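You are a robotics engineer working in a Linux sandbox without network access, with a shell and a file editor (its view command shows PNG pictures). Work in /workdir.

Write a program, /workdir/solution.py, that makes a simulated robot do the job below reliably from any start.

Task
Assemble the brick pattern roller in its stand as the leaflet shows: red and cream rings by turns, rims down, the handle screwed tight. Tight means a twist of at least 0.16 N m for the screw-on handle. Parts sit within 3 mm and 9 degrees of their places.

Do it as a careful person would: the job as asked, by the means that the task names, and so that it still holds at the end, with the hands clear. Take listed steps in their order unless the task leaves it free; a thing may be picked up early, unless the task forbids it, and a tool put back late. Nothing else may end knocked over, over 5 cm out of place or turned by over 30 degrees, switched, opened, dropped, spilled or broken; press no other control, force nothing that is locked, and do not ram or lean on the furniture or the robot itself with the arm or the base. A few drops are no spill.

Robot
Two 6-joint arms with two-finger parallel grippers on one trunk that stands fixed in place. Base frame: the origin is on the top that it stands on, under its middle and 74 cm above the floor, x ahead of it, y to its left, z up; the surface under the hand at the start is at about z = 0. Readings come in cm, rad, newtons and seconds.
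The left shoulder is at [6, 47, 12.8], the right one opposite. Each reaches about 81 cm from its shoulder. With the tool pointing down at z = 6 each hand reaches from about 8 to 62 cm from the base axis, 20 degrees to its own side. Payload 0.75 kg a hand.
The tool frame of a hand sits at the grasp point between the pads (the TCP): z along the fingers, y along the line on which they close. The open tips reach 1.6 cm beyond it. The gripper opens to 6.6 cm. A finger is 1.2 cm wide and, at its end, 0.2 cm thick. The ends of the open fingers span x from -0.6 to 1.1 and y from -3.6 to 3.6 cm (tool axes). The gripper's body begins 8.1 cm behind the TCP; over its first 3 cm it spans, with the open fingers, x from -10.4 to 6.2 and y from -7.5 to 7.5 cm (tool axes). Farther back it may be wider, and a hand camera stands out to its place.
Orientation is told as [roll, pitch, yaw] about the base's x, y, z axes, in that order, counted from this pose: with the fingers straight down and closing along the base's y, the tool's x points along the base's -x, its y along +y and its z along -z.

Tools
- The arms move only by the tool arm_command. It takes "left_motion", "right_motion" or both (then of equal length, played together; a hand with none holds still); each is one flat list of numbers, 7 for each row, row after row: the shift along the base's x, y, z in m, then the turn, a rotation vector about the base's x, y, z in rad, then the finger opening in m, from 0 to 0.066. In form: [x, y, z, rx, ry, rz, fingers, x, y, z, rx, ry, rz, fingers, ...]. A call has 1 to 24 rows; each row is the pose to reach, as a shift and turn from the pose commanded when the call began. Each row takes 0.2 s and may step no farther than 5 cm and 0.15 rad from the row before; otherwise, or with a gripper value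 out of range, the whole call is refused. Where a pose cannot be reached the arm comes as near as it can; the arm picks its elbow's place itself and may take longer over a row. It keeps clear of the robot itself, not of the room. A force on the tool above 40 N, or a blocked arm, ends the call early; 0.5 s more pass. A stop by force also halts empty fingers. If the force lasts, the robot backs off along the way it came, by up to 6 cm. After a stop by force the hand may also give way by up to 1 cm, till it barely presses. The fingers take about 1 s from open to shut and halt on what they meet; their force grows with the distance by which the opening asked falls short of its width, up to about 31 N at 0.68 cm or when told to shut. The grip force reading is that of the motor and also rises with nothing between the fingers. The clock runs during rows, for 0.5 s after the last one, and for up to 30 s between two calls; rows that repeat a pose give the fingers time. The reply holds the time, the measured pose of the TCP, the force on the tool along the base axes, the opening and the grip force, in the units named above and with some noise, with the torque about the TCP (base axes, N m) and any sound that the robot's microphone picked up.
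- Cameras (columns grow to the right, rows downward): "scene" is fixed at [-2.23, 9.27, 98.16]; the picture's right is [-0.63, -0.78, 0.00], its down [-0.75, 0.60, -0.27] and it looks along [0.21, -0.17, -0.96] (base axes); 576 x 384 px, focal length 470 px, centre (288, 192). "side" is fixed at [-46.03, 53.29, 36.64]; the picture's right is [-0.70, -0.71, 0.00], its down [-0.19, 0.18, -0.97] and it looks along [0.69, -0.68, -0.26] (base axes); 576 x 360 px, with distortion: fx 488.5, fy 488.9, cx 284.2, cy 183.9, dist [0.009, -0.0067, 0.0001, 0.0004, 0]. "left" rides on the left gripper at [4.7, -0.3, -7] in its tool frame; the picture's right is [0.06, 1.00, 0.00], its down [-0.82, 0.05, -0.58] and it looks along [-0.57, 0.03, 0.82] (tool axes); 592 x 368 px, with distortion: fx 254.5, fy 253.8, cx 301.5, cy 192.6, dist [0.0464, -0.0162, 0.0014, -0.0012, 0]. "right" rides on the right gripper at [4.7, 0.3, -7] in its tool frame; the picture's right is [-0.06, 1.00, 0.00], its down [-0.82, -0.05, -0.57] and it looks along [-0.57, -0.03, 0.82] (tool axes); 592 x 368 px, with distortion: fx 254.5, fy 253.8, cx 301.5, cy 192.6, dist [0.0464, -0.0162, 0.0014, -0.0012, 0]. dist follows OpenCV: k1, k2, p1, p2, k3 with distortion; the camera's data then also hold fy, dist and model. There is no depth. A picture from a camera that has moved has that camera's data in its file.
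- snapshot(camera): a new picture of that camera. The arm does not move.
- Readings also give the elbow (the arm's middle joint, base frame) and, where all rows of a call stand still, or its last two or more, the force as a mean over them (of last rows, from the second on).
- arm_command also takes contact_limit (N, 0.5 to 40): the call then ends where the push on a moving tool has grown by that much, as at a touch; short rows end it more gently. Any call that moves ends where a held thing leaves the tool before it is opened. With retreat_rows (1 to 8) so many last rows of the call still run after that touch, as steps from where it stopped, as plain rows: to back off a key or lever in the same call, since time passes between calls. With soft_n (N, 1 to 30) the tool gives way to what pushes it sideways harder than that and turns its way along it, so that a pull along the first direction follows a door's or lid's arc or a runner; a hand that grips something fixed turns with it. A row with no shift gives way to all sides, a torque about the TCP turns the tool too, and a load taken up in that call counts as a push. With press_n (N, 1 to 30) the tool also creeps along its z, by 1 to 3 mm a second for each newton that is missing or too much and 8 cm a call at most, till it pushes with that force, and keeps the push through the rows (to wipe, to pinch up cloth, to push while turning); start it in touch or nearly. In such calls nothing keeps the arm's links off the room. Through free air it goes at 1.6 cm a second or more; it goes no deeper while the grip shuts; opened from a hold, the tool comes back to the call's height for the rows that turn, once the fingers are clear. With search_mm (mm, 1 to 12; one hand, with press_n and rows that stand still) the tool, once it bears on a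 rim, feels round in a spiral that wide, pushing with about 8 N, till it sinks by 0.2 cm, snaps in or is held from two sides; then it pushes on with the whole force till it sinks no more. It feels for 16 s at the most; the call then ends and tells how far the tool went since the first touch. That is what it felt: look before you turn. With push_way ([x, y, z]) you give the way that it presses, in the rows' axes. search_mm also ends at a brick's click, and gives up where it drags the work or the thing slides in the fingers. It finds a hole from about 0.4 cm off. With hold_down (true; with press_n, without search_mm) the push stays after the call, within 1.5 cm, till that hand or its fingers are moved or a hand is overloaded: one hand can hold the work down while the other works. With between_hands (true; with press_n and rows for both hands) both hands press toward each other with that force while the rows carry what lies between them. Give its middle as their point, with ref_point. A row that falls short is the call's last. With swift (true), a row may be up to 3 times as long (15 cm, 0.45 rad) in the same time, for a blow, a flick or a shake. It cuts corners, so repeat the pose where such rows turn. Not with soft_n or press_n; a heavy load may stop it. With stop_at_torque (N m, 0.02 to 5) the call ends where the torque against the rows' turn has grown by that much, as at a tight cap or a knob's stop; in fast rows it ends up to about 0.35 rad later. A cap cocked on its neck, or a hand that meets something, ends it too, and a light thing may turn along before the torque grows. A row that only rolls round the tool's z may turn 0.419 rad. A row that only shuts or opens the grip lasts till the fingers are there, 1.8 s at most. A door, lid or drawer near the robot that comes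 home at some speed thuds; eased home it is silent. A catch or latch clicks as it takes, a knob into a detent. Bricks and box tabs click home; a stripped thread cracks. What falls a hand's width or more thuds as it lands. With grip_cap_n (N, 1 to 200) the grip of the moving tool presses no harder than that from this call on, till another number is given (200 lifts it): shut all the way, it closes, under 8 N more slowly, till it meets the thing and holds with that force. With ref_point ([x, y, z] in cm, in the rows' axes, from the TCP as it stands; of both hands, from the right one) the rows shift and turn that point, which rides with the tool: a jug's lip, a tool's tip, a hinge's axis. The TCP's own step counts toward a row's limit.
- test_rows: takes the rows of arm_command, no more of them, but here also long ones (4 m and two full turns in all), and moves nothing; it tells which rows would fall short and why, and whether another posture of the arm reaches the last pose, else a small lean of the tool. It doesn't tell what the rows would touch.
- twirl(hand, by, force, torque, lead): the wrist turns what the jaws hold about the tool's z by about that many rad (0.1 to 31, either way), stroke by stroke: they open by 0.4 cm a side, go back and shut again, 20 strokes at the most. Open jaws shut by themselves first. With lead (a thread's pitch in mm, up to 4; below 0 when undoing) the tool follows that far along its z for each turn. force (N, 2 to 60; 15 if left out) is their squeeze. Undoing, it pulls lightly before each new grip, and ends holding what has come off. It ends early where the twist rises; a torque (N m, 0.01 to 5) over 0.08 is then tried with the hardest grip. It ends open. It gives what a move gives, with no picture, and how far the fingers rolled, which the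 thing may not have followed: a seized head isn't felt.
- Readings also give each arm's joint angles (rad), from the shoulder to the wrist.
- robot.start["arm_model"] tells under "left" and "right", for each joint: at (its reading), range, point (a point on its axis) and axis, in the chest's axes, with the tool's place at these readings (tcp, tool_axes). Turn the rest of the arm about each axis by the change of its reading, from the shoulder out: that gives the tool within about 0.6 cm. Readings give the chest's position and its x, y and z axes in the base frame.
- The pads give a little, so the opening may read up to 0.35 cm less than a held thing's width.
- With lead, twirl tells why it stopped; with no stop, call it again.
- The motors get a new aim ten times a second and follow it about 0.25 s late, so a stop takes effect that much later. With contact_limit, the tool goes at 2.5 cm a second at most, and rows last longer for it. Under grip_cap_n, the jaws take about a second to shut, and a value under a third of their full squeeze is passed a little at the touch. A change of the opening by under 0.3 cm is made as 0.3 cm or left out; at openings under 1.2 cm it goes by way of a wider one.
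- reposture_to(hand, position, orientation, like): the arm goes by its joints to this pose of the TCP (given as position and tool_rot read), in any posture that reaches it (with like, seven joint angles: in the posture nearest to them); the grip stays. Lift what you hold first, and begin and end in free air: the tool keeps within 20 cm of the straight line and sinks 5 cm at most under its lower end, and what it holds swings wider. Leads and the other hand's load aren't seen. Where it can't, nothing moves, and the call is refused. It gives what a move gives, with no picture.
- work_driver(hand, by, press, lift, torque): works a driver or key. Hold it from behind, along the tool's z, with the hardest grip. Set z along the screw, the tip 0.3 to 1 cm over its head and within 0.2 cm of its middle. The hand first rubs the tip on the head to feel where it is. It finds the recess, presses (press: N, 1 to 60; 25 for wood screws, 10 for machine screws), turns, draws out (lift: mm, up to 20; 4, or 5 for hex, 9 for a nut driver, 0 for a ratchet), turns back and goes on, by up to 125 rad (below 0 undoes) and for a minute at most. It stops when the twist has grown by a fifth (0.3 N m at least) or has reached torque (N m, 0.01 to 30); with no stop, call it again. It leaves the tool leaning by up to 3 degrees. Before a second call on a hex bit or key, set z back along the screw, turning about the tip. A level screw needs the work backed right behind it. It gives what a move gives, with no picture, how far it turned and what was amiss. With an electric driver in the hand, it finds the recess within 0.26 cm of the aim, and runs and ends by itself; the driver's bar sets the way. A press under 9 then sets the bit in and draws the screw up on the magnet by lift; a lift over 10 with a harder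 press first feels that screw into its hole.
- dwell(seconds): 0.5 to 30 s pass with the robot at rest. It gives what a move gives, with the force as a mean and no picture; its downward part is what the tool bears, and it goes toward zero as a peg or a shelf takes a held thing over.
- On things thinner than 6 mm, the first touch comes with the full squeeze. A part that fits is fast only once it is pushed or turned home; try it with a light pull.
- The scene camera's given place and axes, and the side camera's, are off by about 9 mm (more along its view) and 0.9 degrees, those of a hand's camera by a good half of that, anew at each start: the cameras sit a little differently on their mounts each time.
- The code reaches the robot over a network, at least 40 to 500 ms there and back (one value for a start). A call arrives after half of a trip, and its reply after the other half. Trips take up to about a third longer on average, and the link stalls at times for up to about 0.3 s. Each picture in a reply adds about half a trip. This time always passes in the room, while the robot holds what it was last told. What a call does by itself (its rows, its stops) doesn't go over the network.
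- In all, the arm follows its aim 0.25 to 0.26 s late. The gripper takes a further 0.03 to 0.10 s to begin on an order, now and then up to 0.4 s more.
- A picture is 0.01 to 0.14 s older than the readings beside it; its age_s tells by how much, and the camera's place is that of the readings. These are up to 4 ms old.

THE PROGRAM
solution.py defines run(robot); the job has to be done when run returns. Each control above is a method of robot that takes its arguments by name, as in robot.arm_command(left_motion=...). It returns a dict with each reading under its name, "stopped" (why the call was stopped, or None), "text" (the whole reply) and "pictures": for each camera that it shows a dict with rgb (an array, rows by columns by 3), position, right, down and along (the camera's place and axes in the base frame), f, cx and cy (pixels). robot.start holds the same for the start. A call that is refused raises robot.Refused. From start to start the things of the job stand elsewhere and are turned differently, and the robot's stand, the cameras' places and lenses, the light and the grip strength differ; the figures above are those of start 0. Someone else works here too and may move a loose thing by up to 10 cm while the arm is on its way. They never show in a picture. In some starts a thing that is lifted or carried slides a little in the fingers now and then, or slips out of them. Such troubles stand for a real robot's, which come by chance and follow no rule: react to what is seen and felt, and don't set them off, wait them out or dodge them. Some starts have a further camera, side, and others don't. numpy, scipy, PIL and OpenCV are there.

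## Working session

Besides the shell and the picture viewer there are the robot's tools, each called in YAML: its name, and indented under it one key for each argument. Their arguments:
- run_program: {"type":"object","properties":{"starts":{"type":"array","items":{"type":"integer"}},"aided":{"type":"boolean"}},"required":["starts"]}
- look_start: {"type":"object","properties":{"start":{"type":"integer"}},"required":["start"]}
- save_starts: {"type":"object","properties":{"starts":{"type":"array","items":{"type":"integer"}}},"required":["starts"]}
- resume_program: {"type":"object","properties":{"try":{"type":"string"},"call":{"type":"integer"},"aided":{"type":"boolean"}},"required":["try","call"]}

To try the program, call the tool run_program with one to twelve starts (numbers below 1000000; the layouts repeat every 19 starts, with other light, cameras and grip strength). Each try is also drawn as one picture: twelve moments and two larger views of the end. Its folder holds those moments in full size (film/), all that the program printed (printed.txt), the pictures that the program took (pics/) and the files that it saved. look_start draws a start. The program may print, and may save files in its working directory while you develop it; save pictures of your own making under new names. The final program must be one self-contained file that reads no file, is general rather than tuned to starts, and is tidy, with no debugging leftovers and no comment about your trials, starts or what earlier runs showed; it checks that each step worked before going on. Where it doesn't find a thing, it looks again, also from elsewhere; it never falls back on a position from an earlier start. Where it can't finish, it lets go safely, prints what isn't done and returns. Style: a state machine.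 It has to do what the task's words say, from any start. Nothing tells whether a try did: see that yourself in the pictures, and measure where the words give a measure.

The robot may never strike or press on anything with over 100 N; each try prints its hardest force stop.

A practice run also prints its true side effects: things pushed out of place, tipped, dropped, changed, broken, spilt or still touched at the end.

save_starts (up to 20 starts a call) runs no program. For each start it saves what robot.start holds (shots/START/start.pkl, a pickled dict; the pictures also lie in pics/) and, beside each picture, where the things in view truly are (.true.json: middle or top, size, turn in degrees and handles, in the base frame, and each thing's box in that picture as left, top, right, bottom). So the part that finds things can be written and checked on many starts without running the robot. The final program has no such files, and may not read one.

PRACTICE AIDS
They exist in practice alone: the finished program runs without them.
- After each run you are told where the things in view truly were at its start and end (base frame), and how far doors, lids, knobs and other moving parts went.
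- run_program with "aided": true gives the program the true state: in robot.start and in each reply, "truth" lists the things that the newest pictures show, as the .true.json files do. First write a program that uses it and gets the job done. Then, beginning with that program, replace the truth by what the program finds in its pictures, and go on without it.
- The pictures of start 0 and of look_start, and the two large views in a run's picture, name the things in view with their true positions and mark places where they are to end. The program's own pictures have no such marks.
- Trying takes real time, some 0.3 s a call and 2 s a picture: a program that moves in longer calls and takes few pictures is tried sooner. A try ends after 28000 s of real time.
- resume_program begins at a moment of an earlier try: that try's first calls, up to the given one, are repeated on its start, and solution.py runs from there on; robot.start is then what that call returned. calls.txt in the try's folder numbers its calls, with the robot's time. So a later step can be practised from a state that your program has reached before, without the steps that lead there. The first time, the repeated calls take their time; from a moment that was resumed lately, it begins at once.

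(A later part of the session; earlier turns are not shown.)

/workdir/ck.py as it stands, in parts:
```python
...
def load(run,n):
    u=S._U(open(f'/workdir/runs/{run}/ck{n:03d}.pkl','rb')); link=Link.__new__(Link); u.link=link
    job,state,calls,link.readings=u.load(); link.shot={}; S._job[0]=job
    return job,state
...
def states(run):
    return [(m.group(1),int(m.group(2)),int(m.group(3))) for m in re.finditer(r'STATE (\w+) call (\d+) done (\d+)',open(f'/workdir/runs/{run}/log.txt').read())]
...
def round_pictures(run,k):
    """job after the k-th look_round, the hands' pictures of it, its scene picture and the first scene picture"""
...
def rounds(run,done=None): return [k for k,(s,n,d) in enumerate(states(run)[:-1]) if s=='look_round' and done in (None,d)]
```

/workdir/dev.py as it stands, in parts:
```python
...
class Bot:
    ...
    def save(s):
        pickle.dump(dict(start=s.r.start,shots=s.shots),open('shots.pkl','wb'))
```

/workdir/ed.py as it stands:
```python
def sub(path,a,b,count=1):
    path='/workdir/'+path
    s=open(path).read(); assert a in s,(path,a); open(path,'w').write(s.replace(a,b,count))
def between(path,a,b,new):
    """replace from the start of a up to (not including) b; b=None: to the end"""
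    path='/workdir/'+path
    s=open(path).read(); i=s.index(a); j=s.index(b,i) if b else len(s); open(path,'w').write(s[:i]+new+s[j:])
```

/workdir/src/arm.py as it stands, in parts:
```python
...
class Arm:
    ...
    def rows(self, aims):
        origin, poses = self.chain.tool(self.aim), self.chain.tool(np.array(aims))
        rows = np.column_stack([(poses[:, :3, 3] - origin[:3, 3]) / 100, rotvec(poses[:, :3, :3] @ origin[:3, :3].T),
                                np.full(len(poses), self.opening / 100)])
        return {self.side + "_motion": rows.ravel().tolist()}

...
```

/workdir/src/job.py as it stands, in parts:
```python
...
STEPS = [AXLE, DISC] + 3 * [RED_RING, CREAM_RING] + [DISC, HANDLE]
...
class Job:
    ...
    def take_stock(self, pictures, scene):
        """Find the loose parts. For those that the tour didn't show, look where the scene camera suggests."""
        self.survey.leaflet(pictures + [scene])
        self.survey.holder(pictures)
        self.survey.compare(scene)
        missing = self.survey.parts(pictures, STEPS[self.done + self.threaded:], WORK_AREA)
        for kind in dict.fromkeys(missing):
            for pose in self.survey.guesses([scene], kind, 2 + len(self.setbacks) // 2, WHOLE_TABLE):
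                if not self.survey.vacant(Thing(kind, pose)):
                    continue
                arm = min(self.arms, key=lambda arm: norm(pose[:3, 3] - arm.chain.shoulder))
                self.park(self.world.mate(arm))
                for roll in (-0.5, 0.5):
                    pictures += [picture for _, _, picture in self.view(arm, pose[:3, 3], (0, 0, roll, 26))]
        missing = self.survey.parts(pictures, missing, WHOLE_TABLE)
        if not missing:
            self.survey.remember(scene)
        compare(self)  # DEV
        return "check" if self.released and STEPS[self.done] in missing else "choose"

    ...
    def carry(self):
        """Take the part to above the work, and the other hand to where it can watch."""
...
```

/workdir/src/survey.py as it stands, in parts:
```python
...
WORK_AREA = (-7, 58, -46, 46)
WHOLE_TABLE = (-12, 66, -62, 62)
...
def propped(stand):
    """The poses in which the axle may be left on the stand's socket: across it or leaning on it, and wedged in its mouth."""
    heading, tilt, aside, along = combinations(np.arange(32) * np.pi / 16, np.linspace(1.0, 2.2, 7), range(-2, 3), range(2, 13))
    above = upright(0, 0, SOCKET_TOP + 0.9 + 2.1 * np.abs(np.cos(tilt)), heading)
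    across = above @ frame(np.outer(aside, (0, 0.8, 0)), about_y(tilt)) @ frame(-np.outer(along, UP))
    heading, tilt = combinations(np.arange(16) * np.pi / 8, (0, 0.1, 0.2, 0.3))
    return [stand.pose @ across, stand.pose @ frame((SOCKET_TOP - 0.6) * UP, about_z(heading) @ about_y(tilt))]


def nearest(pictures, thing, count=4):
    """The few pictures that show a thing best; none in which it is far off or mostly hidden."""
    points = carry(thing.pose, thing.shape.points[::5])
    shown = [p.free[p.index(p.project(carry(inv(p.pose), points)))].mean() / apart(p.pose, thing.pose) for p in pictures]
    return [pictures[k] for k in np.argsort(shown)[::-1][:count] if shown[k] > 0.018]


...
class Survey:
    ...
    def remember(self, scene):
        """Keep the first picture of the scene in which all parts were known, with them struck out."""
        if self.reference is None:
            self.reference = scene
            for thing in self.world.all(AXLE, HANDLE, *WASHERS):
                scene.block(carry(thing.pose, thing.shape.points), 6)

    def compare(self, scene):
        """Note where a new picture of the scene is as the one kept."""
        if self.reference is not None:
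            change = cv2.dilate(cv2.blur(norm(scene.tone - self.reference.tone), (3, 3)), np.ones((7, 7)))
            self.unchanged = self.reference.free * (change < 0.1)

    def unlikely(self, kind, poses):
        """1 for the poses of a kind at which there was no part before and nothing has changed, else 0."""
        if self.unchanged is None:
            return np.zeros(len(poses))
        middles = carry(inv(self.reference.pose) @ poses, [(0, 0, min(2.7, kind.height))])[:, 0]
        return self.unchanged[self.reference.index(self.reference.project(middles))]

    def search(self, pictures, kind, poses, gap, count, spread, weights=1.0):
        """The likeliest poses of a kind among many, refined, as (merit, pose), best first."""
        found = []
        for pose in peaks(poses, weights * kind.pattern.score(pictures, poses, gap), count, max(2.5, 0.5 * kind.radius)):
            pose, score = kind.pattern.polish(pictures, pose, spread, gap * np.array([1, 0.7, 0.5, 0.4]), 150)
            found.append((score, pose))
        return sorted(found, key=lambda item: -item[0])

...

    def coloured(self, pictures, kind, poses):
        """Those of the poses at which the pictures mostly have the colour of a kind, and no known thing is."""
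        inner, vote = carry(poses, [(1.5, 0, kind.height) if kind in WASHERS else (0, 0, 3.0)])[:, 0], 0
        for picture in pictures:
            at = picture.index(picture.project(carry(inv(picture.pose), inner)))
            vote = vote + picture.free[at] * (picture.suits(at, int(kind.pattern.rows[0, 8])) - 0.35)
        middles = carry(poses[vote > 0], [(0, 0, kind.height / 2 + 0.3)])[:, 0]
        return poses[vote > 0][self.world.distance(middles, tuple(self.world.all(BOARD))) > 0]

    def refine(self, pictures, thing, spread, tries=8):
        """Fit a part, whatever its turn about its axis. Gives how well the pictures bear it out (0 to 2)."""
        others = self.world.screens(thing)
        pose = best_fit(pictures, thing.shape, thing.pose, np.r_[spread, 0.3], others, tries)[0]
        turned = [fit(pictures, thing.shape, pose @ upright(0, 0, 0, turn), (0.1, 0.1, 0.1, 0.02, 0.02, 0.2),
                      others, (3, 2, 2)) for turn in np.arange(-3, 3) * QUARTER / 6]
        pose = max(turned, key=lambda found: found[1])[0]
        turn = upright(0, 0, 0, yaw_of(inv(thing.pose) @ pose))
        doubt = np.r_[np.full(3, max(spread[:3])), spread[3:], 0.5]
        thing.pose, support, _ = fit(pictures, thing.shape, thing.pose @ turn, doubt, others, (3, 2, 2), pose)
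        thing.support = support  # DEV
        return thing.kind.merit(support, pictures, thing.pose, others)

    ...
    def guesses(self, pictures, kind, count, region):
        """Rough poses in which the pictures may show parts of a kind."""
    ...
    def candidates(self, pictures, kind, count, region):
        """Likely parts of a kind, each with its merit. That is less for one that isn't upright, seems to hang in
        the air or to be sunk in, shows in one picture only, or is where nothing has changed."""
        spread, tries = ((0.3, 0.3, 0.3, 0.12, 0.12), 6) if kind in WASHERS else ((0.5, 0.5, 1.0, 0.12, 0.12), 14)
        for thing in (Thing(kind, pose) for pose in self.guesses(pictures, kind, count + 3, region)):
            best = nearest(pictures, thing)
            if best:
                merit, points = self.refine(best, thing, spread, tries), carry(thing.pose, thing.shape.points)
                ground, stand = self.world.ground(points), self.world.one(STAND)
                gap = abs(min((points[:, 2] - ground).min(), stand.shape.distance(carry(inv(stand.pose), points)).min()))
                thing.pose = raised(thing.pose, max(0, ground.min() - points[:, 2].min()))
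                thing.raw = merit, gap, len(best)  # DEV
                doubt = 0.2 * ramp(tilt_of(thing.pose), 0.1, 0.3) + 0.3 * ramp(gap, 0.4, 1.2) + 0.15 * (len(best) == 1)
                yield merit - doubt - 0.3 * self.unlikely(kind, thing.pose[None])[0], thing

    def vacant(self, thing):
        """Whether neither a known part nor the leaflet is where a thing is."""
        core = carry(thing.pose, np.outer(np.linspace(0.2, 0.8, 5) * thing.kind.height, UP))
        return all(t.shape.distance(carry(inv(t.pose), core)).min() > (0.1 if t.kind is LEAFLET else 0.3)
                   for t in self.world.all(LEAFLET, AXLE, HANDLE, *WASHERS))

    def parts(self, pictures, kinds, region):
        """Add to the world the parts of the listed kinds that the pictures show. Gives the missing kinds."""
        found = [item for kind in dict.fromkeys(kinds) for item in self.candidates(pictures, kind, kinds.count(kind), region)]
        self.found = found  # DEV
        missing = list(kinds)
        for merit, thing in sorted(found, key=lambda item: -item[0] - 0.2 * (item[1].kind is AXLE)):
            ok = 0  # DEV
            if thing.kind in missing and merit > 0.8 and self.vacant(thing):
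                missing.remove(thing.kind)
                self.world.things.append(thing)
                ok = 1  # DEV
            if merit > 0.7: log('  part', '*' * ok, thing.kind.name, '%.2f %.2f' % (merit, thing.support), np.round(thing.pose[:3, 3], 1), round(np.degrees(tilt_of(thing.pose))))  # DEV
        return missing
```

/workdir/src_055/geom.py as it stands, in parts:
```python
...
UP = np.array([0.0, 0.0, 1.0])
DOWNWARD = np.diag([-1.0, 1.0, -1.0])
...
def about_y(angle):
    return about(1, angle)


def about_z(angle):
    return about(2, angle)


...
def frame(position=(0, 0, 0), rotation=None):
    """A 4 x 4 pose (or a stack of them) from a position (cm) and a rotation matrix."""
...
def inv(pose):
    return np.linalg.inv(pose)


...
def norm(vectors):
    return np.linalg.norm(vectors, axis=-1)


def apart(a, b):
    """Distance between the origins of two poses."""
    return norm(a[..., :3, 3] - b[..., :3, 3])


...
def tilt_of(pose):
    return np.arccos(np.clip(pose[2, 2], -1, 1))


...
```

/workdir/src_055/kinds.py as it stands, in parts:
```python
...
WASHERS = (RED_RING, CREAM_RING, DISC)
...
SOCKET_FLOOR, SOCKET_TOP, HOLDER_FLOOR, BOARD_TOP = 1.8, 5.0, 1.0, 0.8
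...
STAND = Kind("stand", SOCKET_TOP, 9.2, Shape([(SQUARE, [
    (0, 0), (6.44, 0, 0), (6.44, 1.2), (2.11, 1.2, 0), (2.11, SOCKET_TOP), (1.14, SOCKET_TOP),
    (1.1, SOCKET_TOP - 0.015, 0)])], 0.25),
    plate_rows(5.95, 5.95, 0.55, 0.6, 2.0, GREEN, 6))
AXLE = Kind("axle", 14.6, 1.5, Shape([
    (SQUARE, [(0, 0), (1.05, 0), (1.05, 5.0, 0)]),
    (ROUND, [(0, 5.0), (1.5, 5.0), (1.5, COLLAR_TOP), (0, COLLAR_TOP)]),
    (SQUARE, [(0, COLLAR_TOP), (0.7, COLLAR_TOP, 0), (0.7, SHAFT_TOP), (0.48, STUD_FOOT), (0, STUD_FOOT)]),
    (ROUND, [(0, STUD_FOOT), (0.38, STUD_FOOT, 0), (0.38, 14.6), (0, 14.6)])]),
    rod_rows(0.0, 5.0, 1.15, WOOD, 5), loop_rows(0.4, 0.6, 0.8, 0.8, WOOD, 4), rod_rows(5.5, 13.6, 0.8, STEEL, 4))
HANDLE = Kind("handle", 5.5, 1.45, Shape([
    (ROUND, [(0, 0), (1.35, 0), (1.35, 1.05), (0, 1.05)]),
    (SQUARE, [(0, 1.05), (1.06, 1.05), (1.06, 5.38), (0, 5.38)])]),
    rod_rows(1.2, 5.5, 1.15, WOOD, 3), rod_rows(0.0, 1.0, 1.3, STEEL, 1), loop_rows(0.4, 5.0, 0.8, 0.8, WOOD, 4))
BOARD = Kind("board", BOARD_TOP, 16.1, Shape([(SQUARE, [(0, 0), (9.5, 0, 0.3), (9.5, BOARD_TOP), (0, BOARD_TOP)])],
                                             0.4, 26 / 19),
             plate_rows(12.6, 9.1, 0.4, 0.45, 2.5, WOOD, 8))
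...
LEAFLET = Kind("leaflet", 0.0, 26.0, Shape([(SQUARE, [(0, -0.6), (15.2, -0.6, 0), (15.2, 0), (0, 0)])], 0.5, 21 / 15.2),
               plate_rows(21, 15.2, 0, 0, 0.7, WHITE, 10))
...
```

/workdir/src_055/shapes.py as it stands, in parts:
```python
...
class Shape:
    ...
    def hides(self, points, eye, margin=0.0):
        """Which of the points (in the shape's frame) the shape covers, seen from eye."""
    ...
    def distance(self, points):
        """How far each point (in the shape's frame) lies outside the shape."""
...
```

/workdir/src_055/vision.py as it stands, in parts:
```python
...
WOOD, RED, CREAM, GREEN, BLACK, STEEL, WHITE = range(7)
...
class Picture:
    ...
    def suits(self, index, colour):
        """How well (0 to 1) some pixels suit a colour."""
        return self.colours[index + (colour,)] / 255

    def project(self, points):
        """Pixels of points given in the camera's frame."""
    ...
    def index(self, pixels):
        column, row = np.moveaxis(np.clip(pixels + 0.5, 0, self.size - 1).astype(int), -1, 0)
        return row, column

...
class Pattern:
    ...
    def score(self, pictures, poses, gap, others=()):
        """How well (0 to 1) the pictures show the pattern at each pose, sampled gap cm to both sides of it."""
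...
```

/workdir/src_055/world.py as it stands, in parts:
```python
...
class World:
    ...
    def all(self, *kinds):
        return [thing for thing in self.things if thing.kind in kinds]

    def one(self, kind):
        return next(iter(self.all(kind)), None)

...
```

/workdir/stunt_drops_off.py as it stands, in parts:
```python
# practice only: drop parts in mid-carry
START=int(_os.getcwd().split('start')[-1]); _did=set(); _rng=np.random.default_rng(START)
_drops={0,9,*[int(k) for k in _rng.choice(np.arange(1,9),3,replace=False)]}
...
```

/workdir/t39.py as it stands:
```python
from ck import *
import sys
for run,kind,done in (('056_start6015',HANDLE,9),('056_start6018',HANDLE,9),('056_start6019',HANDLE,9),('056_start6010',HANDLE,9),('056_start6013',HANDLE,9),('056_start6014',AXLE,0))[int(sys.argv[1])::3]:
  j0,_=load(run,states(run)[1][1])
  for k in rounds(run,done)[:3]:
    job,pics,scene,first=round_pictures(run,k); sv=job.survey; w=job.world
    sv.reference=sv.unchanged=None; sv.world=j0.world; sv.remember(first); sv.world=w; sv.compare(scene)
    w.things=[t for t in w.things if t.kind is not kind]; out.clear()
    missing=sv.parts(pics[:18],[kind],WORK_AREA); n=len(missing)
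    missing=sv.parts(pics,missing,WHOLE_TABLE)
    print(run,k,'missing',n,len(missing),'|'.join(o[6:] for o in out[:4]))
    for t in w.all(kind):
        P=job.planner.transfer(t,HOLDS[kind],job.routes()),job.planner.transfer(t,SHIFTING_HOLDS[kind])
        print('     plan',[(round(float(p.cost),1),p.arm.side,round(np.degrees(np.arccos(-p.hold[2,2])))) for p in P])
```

```bash
cd /workdir; export OMP_NUM_THREADS=1; cat > e.py <<'E'
from ed import *
sub('src/survey.py','''    return [stand.pose @ across, stand.pose @ frame((SOCKET_TOP - 0.6) * UP, about_z(heading) @ about_y(tilt))]
''','''    wedged = frame(np.tile((SOCKET_TOP - 0.6) * UP, (len(tilt), 1)), about_z(heading) @ about_y(tilt))
    return stand.pose @ across, stand.pose @ wedged
''')
sub('src/survey.py','''        for thing in (Thing(kind, pose) for pose in self.guesses(pictures, kind, count + 3, region)):
''','''        poses = self.guesses(pictures, kind, count, region)
        poses += [pose @ frame(kind.height * UP, DOWNWARD) for pose in poses if kind is HANDLE and tilt_of(pose) > 1]
        for thing in (Thing(kind, pose) for pose in poses):
''')
between('src/survey.py','    def parts(','        self.found','''    def parts(self, pictures, kinds, region, spare, least):
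        """Add to the world the parts of the listed kinds that the pictures show with some least merit, trying
        some spare candidates of each. Gives the missing kinds."""
        found = [item for kind in dict.fromkeys(kinds)
                 for item in self.candidates(pictures, kind, kinds.count(kind) + spare, region)]
''')
sub('src/survey.py','merit > 0.8 and self.vacant','merit > least and self.vacant')
sub('src/job.py','STEPS[self.done + self.threaded:], WORK_AREA)','STEPS[self.done + self.threaded:], WORK_AREA, 9 if self.setbacks else 3, 0.8)')
sub('src/job.py','self.survey.parts(pictures, missing, WHOLE_TABLE)','self.survey.parts(pictures, missing, WHOLE_TABLE, 9, 0.7)')
sub('t39.py','[kind],WORK_AREA)','[kind],WORK_AREA,9,0.8)'); sub('t39.py','missing,WHOLE_TABLE)','missing,WHOLE_TABLE,9,0.7)'); sub('t39.py','[int(sys.argv[1])::3]','')
E
python e.py; python build.py; time python t39.py 2>&1 | sed 's/  */ /g' | cut -c1-220
```

```text
2142 lines
056_start6015 95 missing 0 0 * handle 0.93 0.60 [ 53.3 -35.6 1.7] 95| handle 0.78 0.56 [ 49.7 -32.7 1.3] 89| handle 0.75 0.63 [ 49.6 -35.7 0.2] 7
 plan [(10.4, 'right', 75), (7.6, 'right', 80)]
056_start6015 98 missing 0 0 * handle 0.85 0.68 [42.2 7.3 0.1] 5
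 plan [(inf, 'left', 100), (inf, 'left', 140)]
056_start6015 100 missing 0 0 * handle 1.04 0.69 [ 16.4 -17.3 2.2] 94| handle 0.80 0.55 [ 16.4 -17.1 2.1] 89| handle 0.73 0.55 [ 19.4 -21.4 2.1] 89| handle 0.70 0.53 [ 20.1 -22.3 2.1] 86
 plan [(8.7, 'right', 65), (6.0, 'right', 70)]
056_start6018 77 missing 0 0 * handle 1.07 0.71 [ 11.9 -24.5 2.2] 93| handle 1.06 0.68 [ 12. -24.5 2.5] 95| handle 0.85 0.58 [ 9. -30.3 2.2] 90| handle 0.72 0.51 [ 9.6 -29.2 2.2] 91
 plan [(inf, 'left', 100), (10.8, 'right', 120)]
056_start6018 79 missing 0 0 * handle 1.14 0.71 [ 12. -24.6 2.3] 93| handle 1.12 0.70 [ 12. -24.6 2.3] 93| handle 0.91 0.62 [ 9. -30.3 2.2] 91| handle 0.90 0.62 [ 9. -30.4 2.3] 92
 plan [(inf, 'left', 100), (11.0, 'right', 80)]
056_start6018 81 missing 0 0 * handle 1.03 0.70 [ 11.9 -24.6 2.3] 94| handle 0.95 0.66 [ 11.9 -24.5 2.5] 95| handle 0.95 0.66 [ 11.9 -24.5 2.5] 96| handle 0.77 0.58 [ 8.9 -30.2 2.1] 88
 plan [(inf, 'left', 100), (11.7, 'right', 80)]
056_start6019 87 missing 0 0 * handle 1.06 0.65 [13. -8.6 1.5] 89| handle 1.05 0.65 [13. -8.6 1.5] 89| handle 1.05 0.65 [13. -8.6 1.5] 89| handle 0.77 0.54 [ 6.6 -9.1 1.4] 87
 plan [(inf, 'left', 100), (inf, 'left', 140)]
056_start6019 89 missing 0 0 * handle 1.11 0.66 [13. -8.6 1.6] 90| handle 1.11 0.66 [13. -8.6 1.6] 90| handle 1.11 0.66 [13. -8.6 1.6] 90
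 plan [(inf, 'left', 100), (inf, 'left', 140)]
056_start6019 91 missing 0 0 * handle 1.06 0.64 [13. -8.7 1.5] 91| handle 1.05 0.64 [13. -8.7 1.5] 91| handle 1.05 0.64 [13. -8.7 1.5] 91| handle 0.81 0.55 [ 6.6 -9.2 1.4] 87
 plan [(inf, 'left', 100), (17.1, 'right', 110)]
056_start6010 93 missing 0 0 * handle 1.06 0.66 [ 17.3 -14.3 2. ] 95| handle 1.06 0.65 [ 17.3 -14.3 2. ] 95| handle 0.84 0.59 [ 23.6 -12.9 1.3] 84| handle 0.79 0.59 [ 23.5 -12.8 1.3] 83
 plan [(inf, 'left', 100), (10.5, 'right', 60)]
056_start6010 95 missing 0 0 * handle 1.10 0.67 [ 17.3 -14.2 2.3] 96| handle 1.10 0.67 [ 17.3 -14.2 2.2] 96| handle 0.83 0.56 [ 23.5 -12.9 1.6] 83
 plan [(inf, 'left', 100), (9.6, 'right', 60)]
056_start6010 97 missing 0 0 * handle 1.13 0.71 [ 17.3 -14.3 2.4] 96| handle 1.12 0.70 [ 17.3 -14.2 2.2] 97| handle 0.90 0.66 [ 23.5 -12.8 1.3] 83| handle 0.89 0.67 [ 23.5 -12.8 1.3] 82
 plan [(inf, 'left', 100), (9.4, 'right', 60)]
056_start6013 91 missing 1 0 * handle 0.78 0.53 [ 22.8 -19.2 2.1] 81
 plan [(8.3, 'right', 80), (5.5, 'right', 80)]
056_start6013 95 missing 0 0 * handle 0.84 0.59 [ 23. -19.3 2.3] 91| handle 0.83 0.58 [ 23. -19.3 2.3] 91
 plan [(9.1, 'right', 90), (6.1, 'right', 90)]
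056_start6013 98 missing 0 0 * handle 0.83 0.59 [ 23. -19.3 2.2] 93
 plan [(9.8, 'right', 90), (6.8, 'right', 90)]
056_start6014 7 missing 1 1 
056_start6014 9 missing 1 1 
056_start6014 11 missing 1 0 * axle 0.97 0.72 [16.2 1.1 4.4] 12
 plan [(5.2, 'left', 25), (5.0, 'left', 80)]
real	8m12.383s
user	8m7.714s
sys	0m0.459s
```

```bash
cd /workdir; export OMP_NUM_THREADS=1; cat > t40.py <<'E'
from ck import *
ims=[]
for run,kind,done,r in (('056_start6015',HANDLE,9,0),('056_start6015',HANDLE,9,1),('056_start6014',AXLE,0,0)):
    job,pics,scene,first=round_pictures(run,rounds(run,done)[r]); sv=job.survey; w=job.world
    j0,_=load(run,states(run)[1][1]); sv.reference=sv.unchanged=None; sv.world=j0.world; sv.remember(first); sv.world=w; sv.compare(scene)
    w.things=[t for t in w.things if t.kind is not kind]
    im=scene.rgb.copy(); im[sv.unchanged==0,2]=255; ims.append(im)
    L=w.one(LEAFLET); print(L.pose[:3,3],L.pose[:3,2], L.shape.distance(carry(inv(L.pose),[(42.2,7.3,z) for z in (1.2,2,2.8,3.6,4.5)])))
    if kind is AXLE:
        for way in propped(w.one(STAND)):
            c=sv.coloured(pics,AXLE,way); sc=AXLE.pattern.score(pics,c,0.7); print(len(way),len(c),sc.max(),sv.unlikely(AXLE,c).mean())
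        for _,p in sv.search(pics,AXLE,c,0.7,3,(0.4,0.4,0.4,0.08,0.08,0)):
            t=Thing(AXLE,p); print(p[:3,2:].T.round(2).tolist(),len(nearest(pics,t)),sv.refine(nearest(pics,t),t,(0.5,0.5,1.0,0.12,0.12),14),t.pose[:3,2:].T.round(2).tolist())
Image.fromarray(np.hstack(ims)).save('/workdir/v/lh.png')
E
python t40.py
```

```text
[46.275 -2.349 13.736] [-0.869  0.005  0.495] [2.042 1.645 1.249 0.852 0.406]
[46.375 -2.304 13.621] [-0.866  0.003  0.5  ] [1.981 1.581 1.181 0.782 0.332]
[44.783 -4.665 13.676] [-0.863 -0.024  0.505] [3.786 3.381 2.977 2.572 2.118]
12320 4521 0.4023487353017835 0.22030524220305242
64 64 0.5064904544635503 0.0
[[0.2, 0.03, 0.98], [16.0, 1.22, 3.94]] 4 0.6068561696365051 [[0.0, 0.15, 0.99], [15.96, 1.41, 2.59]]
```

View /workdir/v/lh.png

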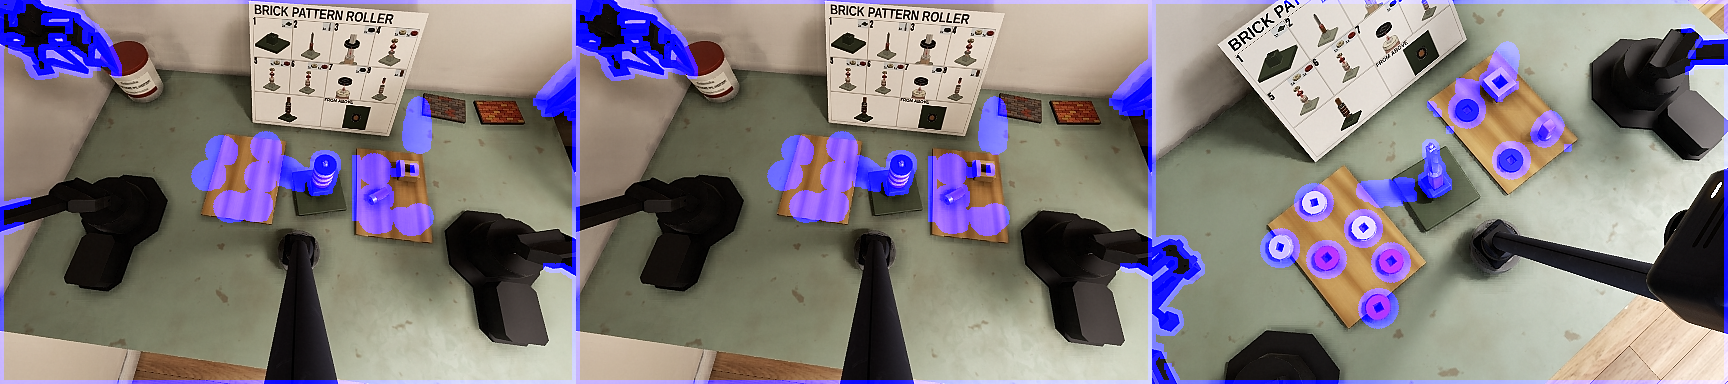

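```bash
cd /workdir; sed -n 1,119p src/shapes.py
```

```text
from geom import *

SQUARE, ROUND = "square", "round"


class Shape:
    """The edges of a part that is built of square and round pieces along its z axis.

    A piece is (kind, profile); a profile runs through (half width, z) points with the material on its
    left: outward along the bottom, up the side, inward along the top and down into a hole. A third
    number gives the weight of the edge at that point. bore is the half width of a square hole to look into.
    """

    def __init__(self, pieces, spacing=0.2, aspect=1.0, bore=0.0):
        self.pieces, self.spacing, self.rows, self.cylinders, self.solids = pieces, spacing, [], [], []
        self.stretch, self.bore = np.array([aspect, 1.0, 1.0]), bore
        for kind, profile in pieces:
            self._add_piece(kind, [(p + (1.0,))[:3] for p in profile])
        rows = np.vstack(self.rows)
        self.points, self.tangents = rows[:, :3] * self.stretch, rows[:, 3:6]
        self.normals, self.weights = (rows[:, 6:9], rows[:, 9:12]), rows[:, 12]
        self.low, self.high = self.points.min(0), self.points.max(0)

    def joined(self, other, height):
        """This shape together with another that sits at a height on the same axis."""
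        lifted = [(kind, [(p[0], p[1] + height) + p[2:] for p in profile]) for kind, profile in other.pieces]
        return Shape(self.pieces + lifted)

    def _add_piece(self, kind, profile):
        normals = [unit((b[1] - a[1], a[0] - b[0])) for a, b in zip(profile, profile[1:])]
        for (half, z, weight), before, after in zip(profile[1:], normals, normals[1:] + normals[-1:]):
            if half > 0 and weight > 0:
                self._add_rim(kind, half, z, before, after, weight)
        for a, b, normal in zip(profile, profile[1:], normals):
            if b[1] <= a[1]:
                continue
            self.solids.append((kind, min(a[0], b[0]) - 0.03, a[1] + 0.02, b[1] - 0.02))
            if kind == ROUND:
                self.cylinders.append((a[0], b[0], a[1], b[1]))
                continue
            for turn in (rot((0, 0, k * np.pi / 2)) for k in range(4)):
                ends = [turn @ (p[0], p[0], p[1]) for p in (a, b)]
                self._add_line(*ends, turn @ (normal[0], 0, normal[1]), turn @ (0, normal[0], normal[1]), 1.0)

    def _add_rim(self, kind, half, z, before, after, weight):
        if kind == SQUARE:
            for turn in (rot((0, 0, k * np.pi / 2)) for k in range(4)):
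                self._add_line(turn @ (half, -half, z), turn @ (half, half, z),
                               turn @ (before[0], 0, before[1]), turn @ (after[0], 0, after[1]), weight)
            return
        angles = np.linspace(0, 2 * np.pi, max(12, int(2 * np.pi * half / self.spacing)), endpoint=False)
        c, s, one = np.cos(angles), np.sin(angles), np.ones_like(angles)
        self.rows.append(np.column_stack([
            half * c, half * s, z * one, -s, c, 0 * one, before[0] * c, before[0] * s, before[1] * one,
            after[0] * c, after[0] * s, after[1] * one, weight * one]))

    def _add_line(self, a, b, first, second, weight):
        count = int(np.linalg.norm(b - a) / self.spacing)
        if count:
            share = ((np.arange(count) + 0.75) / (count + 0.5))[:, None]
            rest = np.tile(np.r_[unit(b - a), first, second, weight], (count, 1))
            self.rows.append(np.hstack([a + share * (b - a), rest]))

    def hides(self, points, eye, margin=0.0):
        """Which of the points (in the shape's frame) the shape covers, seen from eye."""
        points = points / self.stretch
        rays = eye / self.stretch - points
        rays[np.abs(rays) < 1e-9] = 1e-9
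        hidden = np.zeros(len(points), bool)
        in_bore = (np.abs(points[:, :2]).max(1) < self.bore) * ((np.sign(rays) * self.bore - points) / rays)[:, :2].min(1)
        for kind, half, z0, z1 in self.solids:
            half += margin
            cuts = (np.array([[z0 - margin], [z1 + margin]]) - points[:, 2]) / rays[:, 2]
            near, far = np.maximum(cuts.min(0), in_bore), np.minimum(cuts.max(0), 1)
            if kind == SQUARE:
                for k in (0, 1):
                    cuts = (np.array([[-half], [half]]) - points[:, k]) / rays[:, k]
                    near, far = np.maximum(near, cuts.min(0)), np.minimum(far, cuts.max(0))
            else:
                a = (rays[:, :2] ** 2).sum(1)
                middle = -(rays[:, :2] * points[:, :2]).sum(1) / a
                room = middle ** 2 - ((points[:, :2] ** 2).sum(1) - half ** 2) / a
                reach = np.sqrt(np.maximum(room, 0))
                near, far = np.maximum(near, middle - reach), np.minimum(far, middle + reach)
            hidden |= far > near + 1e-6
        return hidden

    def distance(self, points):
        """How far each point (in the shape's frame) lies outside the shape."""
        result = np.full(points.shape[:-1], np.inf)
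        x, y, z = np.abs(points[..., 0]), np.abs(points[..., 1]), points[..., 2]
        for kind, half, z0, z1 in self.solids:
            gaps = [x - half * self.stretch[0], y - half] if kind == SQUARE else [np.hypot(x, y) - half]
            gaps = np.array(gaps + [np.maximum(z0 - z, z - z1)])
            result = np.minimum(result, np.linalg.norm(np.maximum(gaps, 0), axis=0) + np.minimum(gaps.max(0), 0))
        return result

    def outline(self, eye):
        """Points, tangents and weights of the edges that show from eye (in the shape's frame)."""
        rays = eye - self.points
        rays /= np.linalg.norm(rays, axis=1)[:, None]
        facing = np.maximum(*((rays * n).sum(1) for n in self.normals)) > 0.05
        points, tangents, weights = [self.points[facing]], [self.tangents[facing]], [self.weights[facing]]
        distance, bearing = np.hypot(eye[0], eye[1]), np.arctan2(eye[1], eye[0])
        for r0, r1, z0, z1 in self.cylinders:
            count = int((z1 - z0) / self.spacing)
            if not count or distance < 1.3 * max(r0, r1):
                continue
            share = (np.arange(count) + 0.5) / count
            radius = r0 + share * (r1 - r0)
            for side in (-1, 1):
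                angle = bearing + side * np.arccos(r0 / distance)
                points.append(np.column_stack([radius * np.cos(angle), radius * np.sin(angle),
                                               z0 + share * (z1 - z0)]))
                tangents.append(np.tile(UP, (count, 1)))
                weights.append(np.ones(count))
        points, tangents, weights = np.vstack(points), np.vstack(tangents), np.concatenate(weights)
        seen = ~self.hides(points, eye)
        return points[seen], tangents[seen], weights[seen]
```

```bash
cd /workdir; export OMP_NUM_THREADS=1; cat > e.py <<'E'
from ed import *
between('src/survey.py','    def coloured(','    def refine(','''    def coloured(self, pictures, kind, poses):
        """Those of the poses at which the pictures mostly have the colours of a kind, and no known thing is. A
        lying handle also has to show its ferrule."""
        marks = [((1.5, 0, kind.height) if kind in WASHERS else (0, 0, 3.0), int(kind.pattern.rows[0, 8]))]
        for point, colour in marks + [((0, 0, 0.5), STEEL)] * int(kind is HANDLE and tilt_of(poses[0]) > 1):
            inner, vote = carry(poses, [point])[:, 0], 0
            for picture in pictures:
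                at = picture.index(picture.project(carry(inv(picture.pose), inner)))
                vote = vote + picture.free[at] * (picture.suits(at, colour) - 0.35)
            poses = poses[vote > 0]
        middles = carry(poses, [(0, 0, kind.height / 2 + 0.3)])[:, 0]
        return poses[self.world.distance(middles, tuple(self.world.all(BOARD))) > 0]

''')
between('src/survey.py','''        """Whether neither a known part''','''    def parts(''','''        """Whether no known part is where a thing is, and it is neither in the leaflet nor behind it."""
        core = carry(thing.pose, np.outer(np.linspace(0.2, 0.8, 5) * thing.kind.height, UP))
        leaflet = self.world.one(LEAFLET)
        local = carry(inv(leaflet.pose), core)
        if leaflet.shape.distance(local).min() < 0.1 or leaflet.shape.hides(local, np.array([0, 0, 100])).all():
            return False
        return all(t.shape.distance(carry(inv(t.pose), core)).min() > 0.3 for t in self.world.all(AXLE, HANDLE, *WASHERS))

''')
sub('t39.py',"(('056_start6015',HANDLE,9),('056_start6018',HANDLE,9),('056_start6019',HANDLE,9),('056_start6010',HANDLE,9),('056_start6013',HANDLE,9),('056_start6014',AXLE,0))","[('056_start%s'%a,HANDLE,9) for a in sys.argv[1:]]")
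E
python e.py; python build.py; time python t39.py 6015 6013 6018 6011 6012 6016 6017 6020 6021 2>&1 | sed 's/  */ /g' | cut -c1-170
```

```text
2149 lines
056_start6015 95 missing 0 0 * handle 0.93 0.60 [ 53.3 -35.6 1.7] 95| handle 0.75 0.63 [ 49.6 -35.7 0.2] 7
 plan [(10.4, 'right', 75), (7.6, 'right', 80)]
056_start6015 98 missing 1 0 handle 0.85 0.68 [42.2 7.3 0.1] 5| * handle 0.87 0.61 [ 16.4 -17.1 2.3] 94
 plan [(8.7, 'right', 65), (6.0, 'right', 70)]
056_start6015 100 missing 1 0 * handle 0.80 0.57 [ 47.4 -35.3 1.3] 84
 plan [(10.9, 'right', 100), (7.6, 'right', 110)]
056_start6013 91 missing 1 1 handle 0.71 0.51 [ 23. -19.2 2.2] 92
056_start6013 95 missing 0 0 * handle 0.84 0.58 [ 23. -19.3 2.3] 91
 plan [(9.1, 'right', 90), (6.1, 'right', 90)]
056_start6013 98 missing 0 0 * handle 0.86 0.61 [ 23. -19.4 2.2] 92| handle 0.82 0.58 [ 23. -19.3 2.2] 93
 plan [(9.7, 'right', 90), (6.7, 'right', 90)]
056_start6018 77 missing 0 0 * handle 1.08 0.71 [ 11.9 -24.5 2.2] 93| handle 1.07 0.68 [ 12. -24.5 2.5] 95| handle 0.70 0.53 [ 9.5 -29.3 2.1] 86
 plan [(inf, 'left', 100), (10.8, 'right', 120)]
056_start6018 79 missing 0 0 * handle 1.16 0.73 [ 12. -24.5 2.2] 93| handle 1.14 0.71 [ 12. -24.6 2.3] 93| handle 0.91 0.62 [ 9. -30.4 2.2] 91| handle 0.77 0.55 [ 9.5 -29
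 plan [(inf, 'left', 100), (10.8, 'right', 120)]
056_start6018 81 missing 0 0 * handle 1.02 0.69 [ 11.9 -24.5 2.3] 94| handle 0.95 0.66 [ 11.9 -24.5 2.5] 96| handle 0.89 0.61 [ 12. -24.6 2.4] 92| handle 0.79 0.58 [ 8.9 
 plan [(inf, 'left', 100), (11.7, 'right', 80)]
056_start6011 91 missing 0 0 * handle 1.06 0.54 [ 17.4 -20. 0.8] 0| handle 0.70 0.38 [ 17.6 -19.2 1. ] 11
 plan [(4.5, 'right', 20), (1.7, 'right', 10)]
056_start6012 92 missing 0 0 * handle 1.11 0.65 [ 18. -14.4 2.4] 103| handle 1.10 0.65 [ 18. -14.4 2.4] 103| handle 0.95 0.54 [ 18. -14.3 2.3] 97| handle 0.76 0.47 [14.7 
 plan [(12.1, 'right', 100), (7.6, 'right', 110)]
056_start6016 113 missing 0 0 * handle 0.85 0.50 [32.3 -2.7 1.4] 75| handle 0.84 0.49 [32.3 -2.7 1.4] 76
 plan [(10.6, 'right', 90), (7.6, 'right', 90)]
056_start6017 94 missing 0 0 * handle 1.05 0.59 [ 13.1 -22.2 0.8] 2
 plan [(3.6, 'right', 10), (2.2, 'right', 10)]
056_start6020 86 missing 0 0 * handle 1.03 0.56 [ 11.7 -22.8 0.8] 1| handle 1.03 0.56 [ 11.7 -22.8 0.8] 1
 plan [(6.6, 'right', 35), (2.7, 'right', 20)]
056_start6021 84 missing 0 0 * handle 1.18 0.65 [ 14.4 -19.2 0.8] 0
 plan [(3.8, 'right', 15), (1.9, 'right', 10)]
real	3m58.599s
user	3m57.545s
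sys	0m0.396s
```

```bash
cd /workdir; export OMP_NUM_THREADS=1; cat > t40.py <<'E'
from ck import *
for run,c,ax,r in (('056_start6015',(17.9,-19.3,2.0),(0.6,-0.79,-0.05),0),('056_start6015',(17.9,-19.3,2.0),(0.6,-0.79,-0.05),2),('056_start6013',(21,-19,2),None,0)):
    job,pics,scene,first=round_pictures(run,rounds(run,9)[r]); sv=job.survey; w=job.world; pics=pics[:18]
    j0,_=load(run,states(run)[1][1]); sv.reference=sv.unchanged=None; sv.world=j0.world; sv.remember(first); sv.world=w; sv.compare(scene)
    w.things=[t for t in w.things if t.kind is not HANDLE]
    print(run,r)
    for g in sv.guesses(pics,HANDLE,10,WORK_AREA):
        m=carry(g,[(0,0,2.7)])[0]
        if tilt_of(g)>1:
            s='%s %s %.2f'%(m.round(1),g[:3,2].round(1),HANDLE.pattern.score(pics,g[None],0.35)[0])
            if norm(m-c)<3.5:
                t=Thing(HANDLE,g); s+=' -> %.2f %s %s'%(sv.refine(nearest(pics,t),t,(0.5,0.5,1.0,0.12,0.12),14),carry(t.pose,[(0,0,2.7)])[0].round(1),t.pose[:3,2].round(1))
            print('  ',s)
E
python t40.py
```

```text
056_start6015 0
   [ 48.9 -35.5   1. ] [ 0.3 -0.9 -0.4] 0.33
   [ 50.5 -35.1   1.5] [-1. -0. -0.] 0.29
   [ 48.9 -35.4   1.2] [-0.1 -0.9 -0.3] 0.25
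   [ 18.8 -18.1   1.5] [ 0.7 -0.7 -0.2] 0.25 -> 0.74 [ 17.8 -18.1   2.3] [ 0.6 -0.8 -0.1]
   [ 48.1 -36.2   1. ] [ 0.9 -0.5 -0.2] 0.28
   [ 17.9 -19.    2.5] [ 1.  -0.2 -0.1] 0.20 -> 0.64 [ 18.2 -19.2   1.6] [ 0.9 -0.4 -0.2]
   [32.6 10.1  1.5] [-0.4 -0.9 -0.3] 0.14
   [ 16.1 -15.8   2. ] [ 0.9 -0.4 -0.3] 0.14
   [31.6  9.   1. ] [ 0.4  0.9 -0.2] 0.15
   [ 8.3 22.8  1.9] [ 0.5 -0.9 -0.1] 0.12
056_start6015 2
   [ 17.9 -19.    2.6] [ 1.  -0.2 -0.1] 0.25 -> 0.67 [ 17.9 -18.9   2.1] [ 1.  -0.2 -0.1]
   [ 18.7 -18.3   1.5] [ 0.7 -0.7 -0.1] 0.23 -> 1.12 [ 17.9 -19.4   2. ] [ 0.6 -0.8 -0. ]
   [ 50.5 -35.4   1. ] [-1. -0. -0.] 0.21
   [ 17.3 -15.8   1.3] [ 0.5 -0.8 -0.1] 0.15
   [ 18.3 -15.6   1.9] [ 0.2 -1.  -0.2] 0.13
   [32.2 10.1  1. ] [-0.2 -1.  -0.1] 0.16
   [ 48.2 -34.2   1.7] [ 0.5 -0.8 -0.2] 0.17
   [ 19.6 -15.4   1.5] [-0.5 -0.9 -0.1] 0.13
   [9.9 9.  0.5] [-1.   0.1 -0.2] 0.12
   [ 14.3 -15.2   3. ] [ 0.9 -0.5 -0.2] 0.11
056_start6013 0
   [ 19.7 -16.2   2.3] [ 0.8 -0.6 -0.1] 0.21 -> 0.59 [ 19.8 -15.8   2.6] [ 0.9 -0.3  0.1]
   [ 20.6 -17.9   2.3] [-0.8  0.5 -0.2] 0.22 -> 0.89 [ 20.5 -18.5   2.1] [-0.9  0.3 -0. ]
   [ 23.  -15.6   2.7] [-0.7 -0.7 -0.1] 0.18
   [ 34.6 -25.2   2.5] [ 0.9  0.4 -0. ] 0.17
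   [ 19.2 -17.5   2.2] [ 1.  -0.1  0. ] 0.18 -> 0.85 [ 19.4 -18.1   1.5] [ 1.  -0.3  0.1]
   [ 18.2 -18.2   2.2] [ 0.8  0.6 -0.2] 0.19 -> 0.50 [ 18.8 -18.3   1.1] [ 0.8  0.5 -0.3]
   [ 18.5 -18.7   1.9] [ 0.4  0.9 -0.1] 0.16 -> 0.53 [ 18.7 -18.5   1.8] [ 0.4  0.9 -0.1]
   [ 35.1 -31.3   1.8] [ 0.8 -0.6 -0.2] 0.15
   [19.2  8.5  1.3] [-0.9 -0.3 -0.2] 0.18
   [ 40.1 -29.1   1.3] [-0.8  0.6 -0.1] 0.12
```

```bash
cd /workdir; export OMP_NUM_THREADS=1; cat > e.py <<'E'
from ed import *
between('src/survey.py','    def unlikely(','    def search(','''    def unlikely(self, kind, poses):
        """Whether poses of a kind are off the boards, at places where no part was before and nothing has changed.
        At first only the axle may lie anywhere."""
        middles = carry(poses, [(0, 0, min(2.7, kind.height))])[:, 0]
        off = np.min([t.shape.distance(carry(inv(t.pose), middles * (1, 1, 0))) for t in self.world.all(BOARD)], 0) > 3
        if self.unchanged is None:
            return off & (kind is not AXLE)
        return off & self.unchanged[self.reference.index(self.reference.project(carry(inv(self.reference.pose), middles)))]

''')
sub('src/survey.py','self.unchanged = self.reference.free * (change < 0.1)','self.unchanged = (self.reference.free > 0) & (change < 0.1)')
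sub('src/survey.py','''shows in one picture only, or is where nothing has changed."""
        spread, tries = ((0.3, 0.3, 0.3, 0.12, 0.12), 6) if kind in WASHERS else ((0.5, 0.5, 1.0, 0.12, 0.12), 14)
''','''shows in one picture only, or is in an unlikely place."""
        spread, tries = {AXLE: ((0.5, 0.5, 1.0), 14), HANDLE: ((0.9, 0.9, 1.0), 28)}.get(kind, ((0.3, 0.3, 0.3), 6))
''')
sub('src/survey.py','self.refine(best, thing, spread, tries)','self.refine(best, thing, spread + (0.12, 0.12), tries)')
sub('src/survey.py','''                merit, points = self.refine(best, thing, spread + (0.12, 0.12), tries), carry(thing.pose, thing.shape.points)
''','''                merit = self.refine(best, thing, spread + (0.12, 0.12), tries)
                points = carry(thing.pose, thing.shape.points)
''')
E
python e.py; python build.py; time python t39.py 6015 6013 2>&1 | sed 's/  */ /g' | cut -c1-170
cat > t41.py <<'E'
from ck import *
import sys,time
for run in sys.argv[1:]:
    job,pics,scene,first=round_pictures(run,0); sv=job.survey; w=job.world; sv.reference=sv.unchanged=None
    old=w.all(AXLE,HANDLE,*WASHERS); w.things=[t for t in w.things if t not in old]; t0=time.time()
    missing=sv.parts(pics[:18],STEPS,WORK_AREA,3,0.8)
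    new=w.all(AXLE,HANDLE,*WASHERS); M={id(t):m for m,t in sv.found}
    far=[(t.kind.name,t.pose[:3,3].round(1)) for t in new if not any(o.kind is t.kind and apart(o.pose,t.pose)<1 for o in old)]
    fake=max([m for m,t in sv.found if t.kind is HANDLE and t not in new and sv.vacant(t)],default=0)
    print(run,'%.0fs'%(time.time()-t0),[m.name for m in missing],far,'handle %.2f fake %.2f'%(max([M[id(t)] for t in w.all(HANDLE)],default=0),fake),'least %.2f'%min(M[id(t)] for t in new))
E
python t41.py $(ls runs | grep -E "^056" | head -12)
```

```text
2152 lines
056_start6015 95 missing 0 0 * handle 1.02 0.64 [ 47.8 -34.8 1.8] 89
 plan [(inf, 'left', 100), (8.4, 'right', 110)]
056_start6015 98 missing 1 0 handle 0.90 0.71 [42.2 7.7 0.1] 2| handle 0.77 0.56 [ 16.6 -17. 2.2] 92| handle 0.74 0.54 [ 20.2 -22.4 2.1] 89| * handle 0.92 0.61 [ 16.4 -17
 plan [(8.0, 'right', 60), (5.6, 'right', 60)]
056_start6015 100 missing 0 0 * handle 0.92 0.61 [ 16.3 -17.2 2.2] 91| handle 0.70 0.53 [ 20.1 -22.3 2.1] 86
 plan [(8.3, 'right', 60), (5.7, 'right', 60)]
056_start6013 91 missing 1 0 handle 0.73 0.58 [ 22.9 -19.3 2.2] 91| handle 0.72 0.58 [ 22.9 -19.3 2.2] 92| * handle 0.78 0.54 [ 22.8 -19.2 2.1] 80| handle 0.72 0.58 [ 22.
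 plan [(8.3, 'right', 80), (5.5, 'right', 80)]
056_start6013 95 missing 0 0 * handle 0.83 0.58 [ 23. -19.3 2.3] 91
 plan [(9.1, 'right', 90), (6.1, 'right', 90)]
056_start6013 98 missing 0 0 * handle 0.86 0.60 [ 23. -19.3 2.3] 94| handle 0.86 0.60 [ 23. -19.4 2.2] 92| handle 0.82 0.58 [ 23. -19.3 2.2] 93
 plan [(9.9, 'right', 95), (6.9, 'right', 90)]
056_start6010 29s [] [] handle 1.16 fake 0.71 least 0.88
056_start6011 24s [] [('axle', array([ 36.9, -24.8,   0.8]))] handle 1.12 fake 0.32 least 0.83
056_start6012 24s [] [] handle 1.37 fake 0.47 least 1.21
056_start6013 28s [] [] handle 1.21 fake 0.63 least 1.01
056_start6014 27s [] [] handle 1.28 fake 0.60 least 1.13
056_start6015 26s [] [] handle 1.09 fake 0.69 least 1.09
056_start6016 28s [] [] handle 1.20 fake 0.69 least 1.05
056_start6017 27s [] [] handle 1.14 fake 0.94 least 1.14
056_start6018 27s [] [] handle 1.08 fake 0.51 least 1.08
056_start6019 29s [] [] handle 1.17 fake 0.52 least 1.02
056_start6020 27s [] [] handle 1.07 fake 0.71 least 1.00
056_start6021 30s [] [] handle 1.05 fake 0.59 least 0.99
real	2m42.129s
user	2m41.519s
sys	0m0.303s
```

```bash
cd /workdir; sed -e 's/^_drops=.*/_drops={0,9}/' stunt_drops_off.py > stunt.py; sed -i 's/_rng=np.random.default_rng(START)/_rng=np.random.default_rng(START+1)/' stunt.py; head -3 stunt.py; cp -r src src_057
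```

```text
# practice only: drop parts in mid-carry
START=int(_os.getcwd().split('start')[-1]); _did=set(); _rng=np.random.default_rng(START+1)
_drops={0,9}
```

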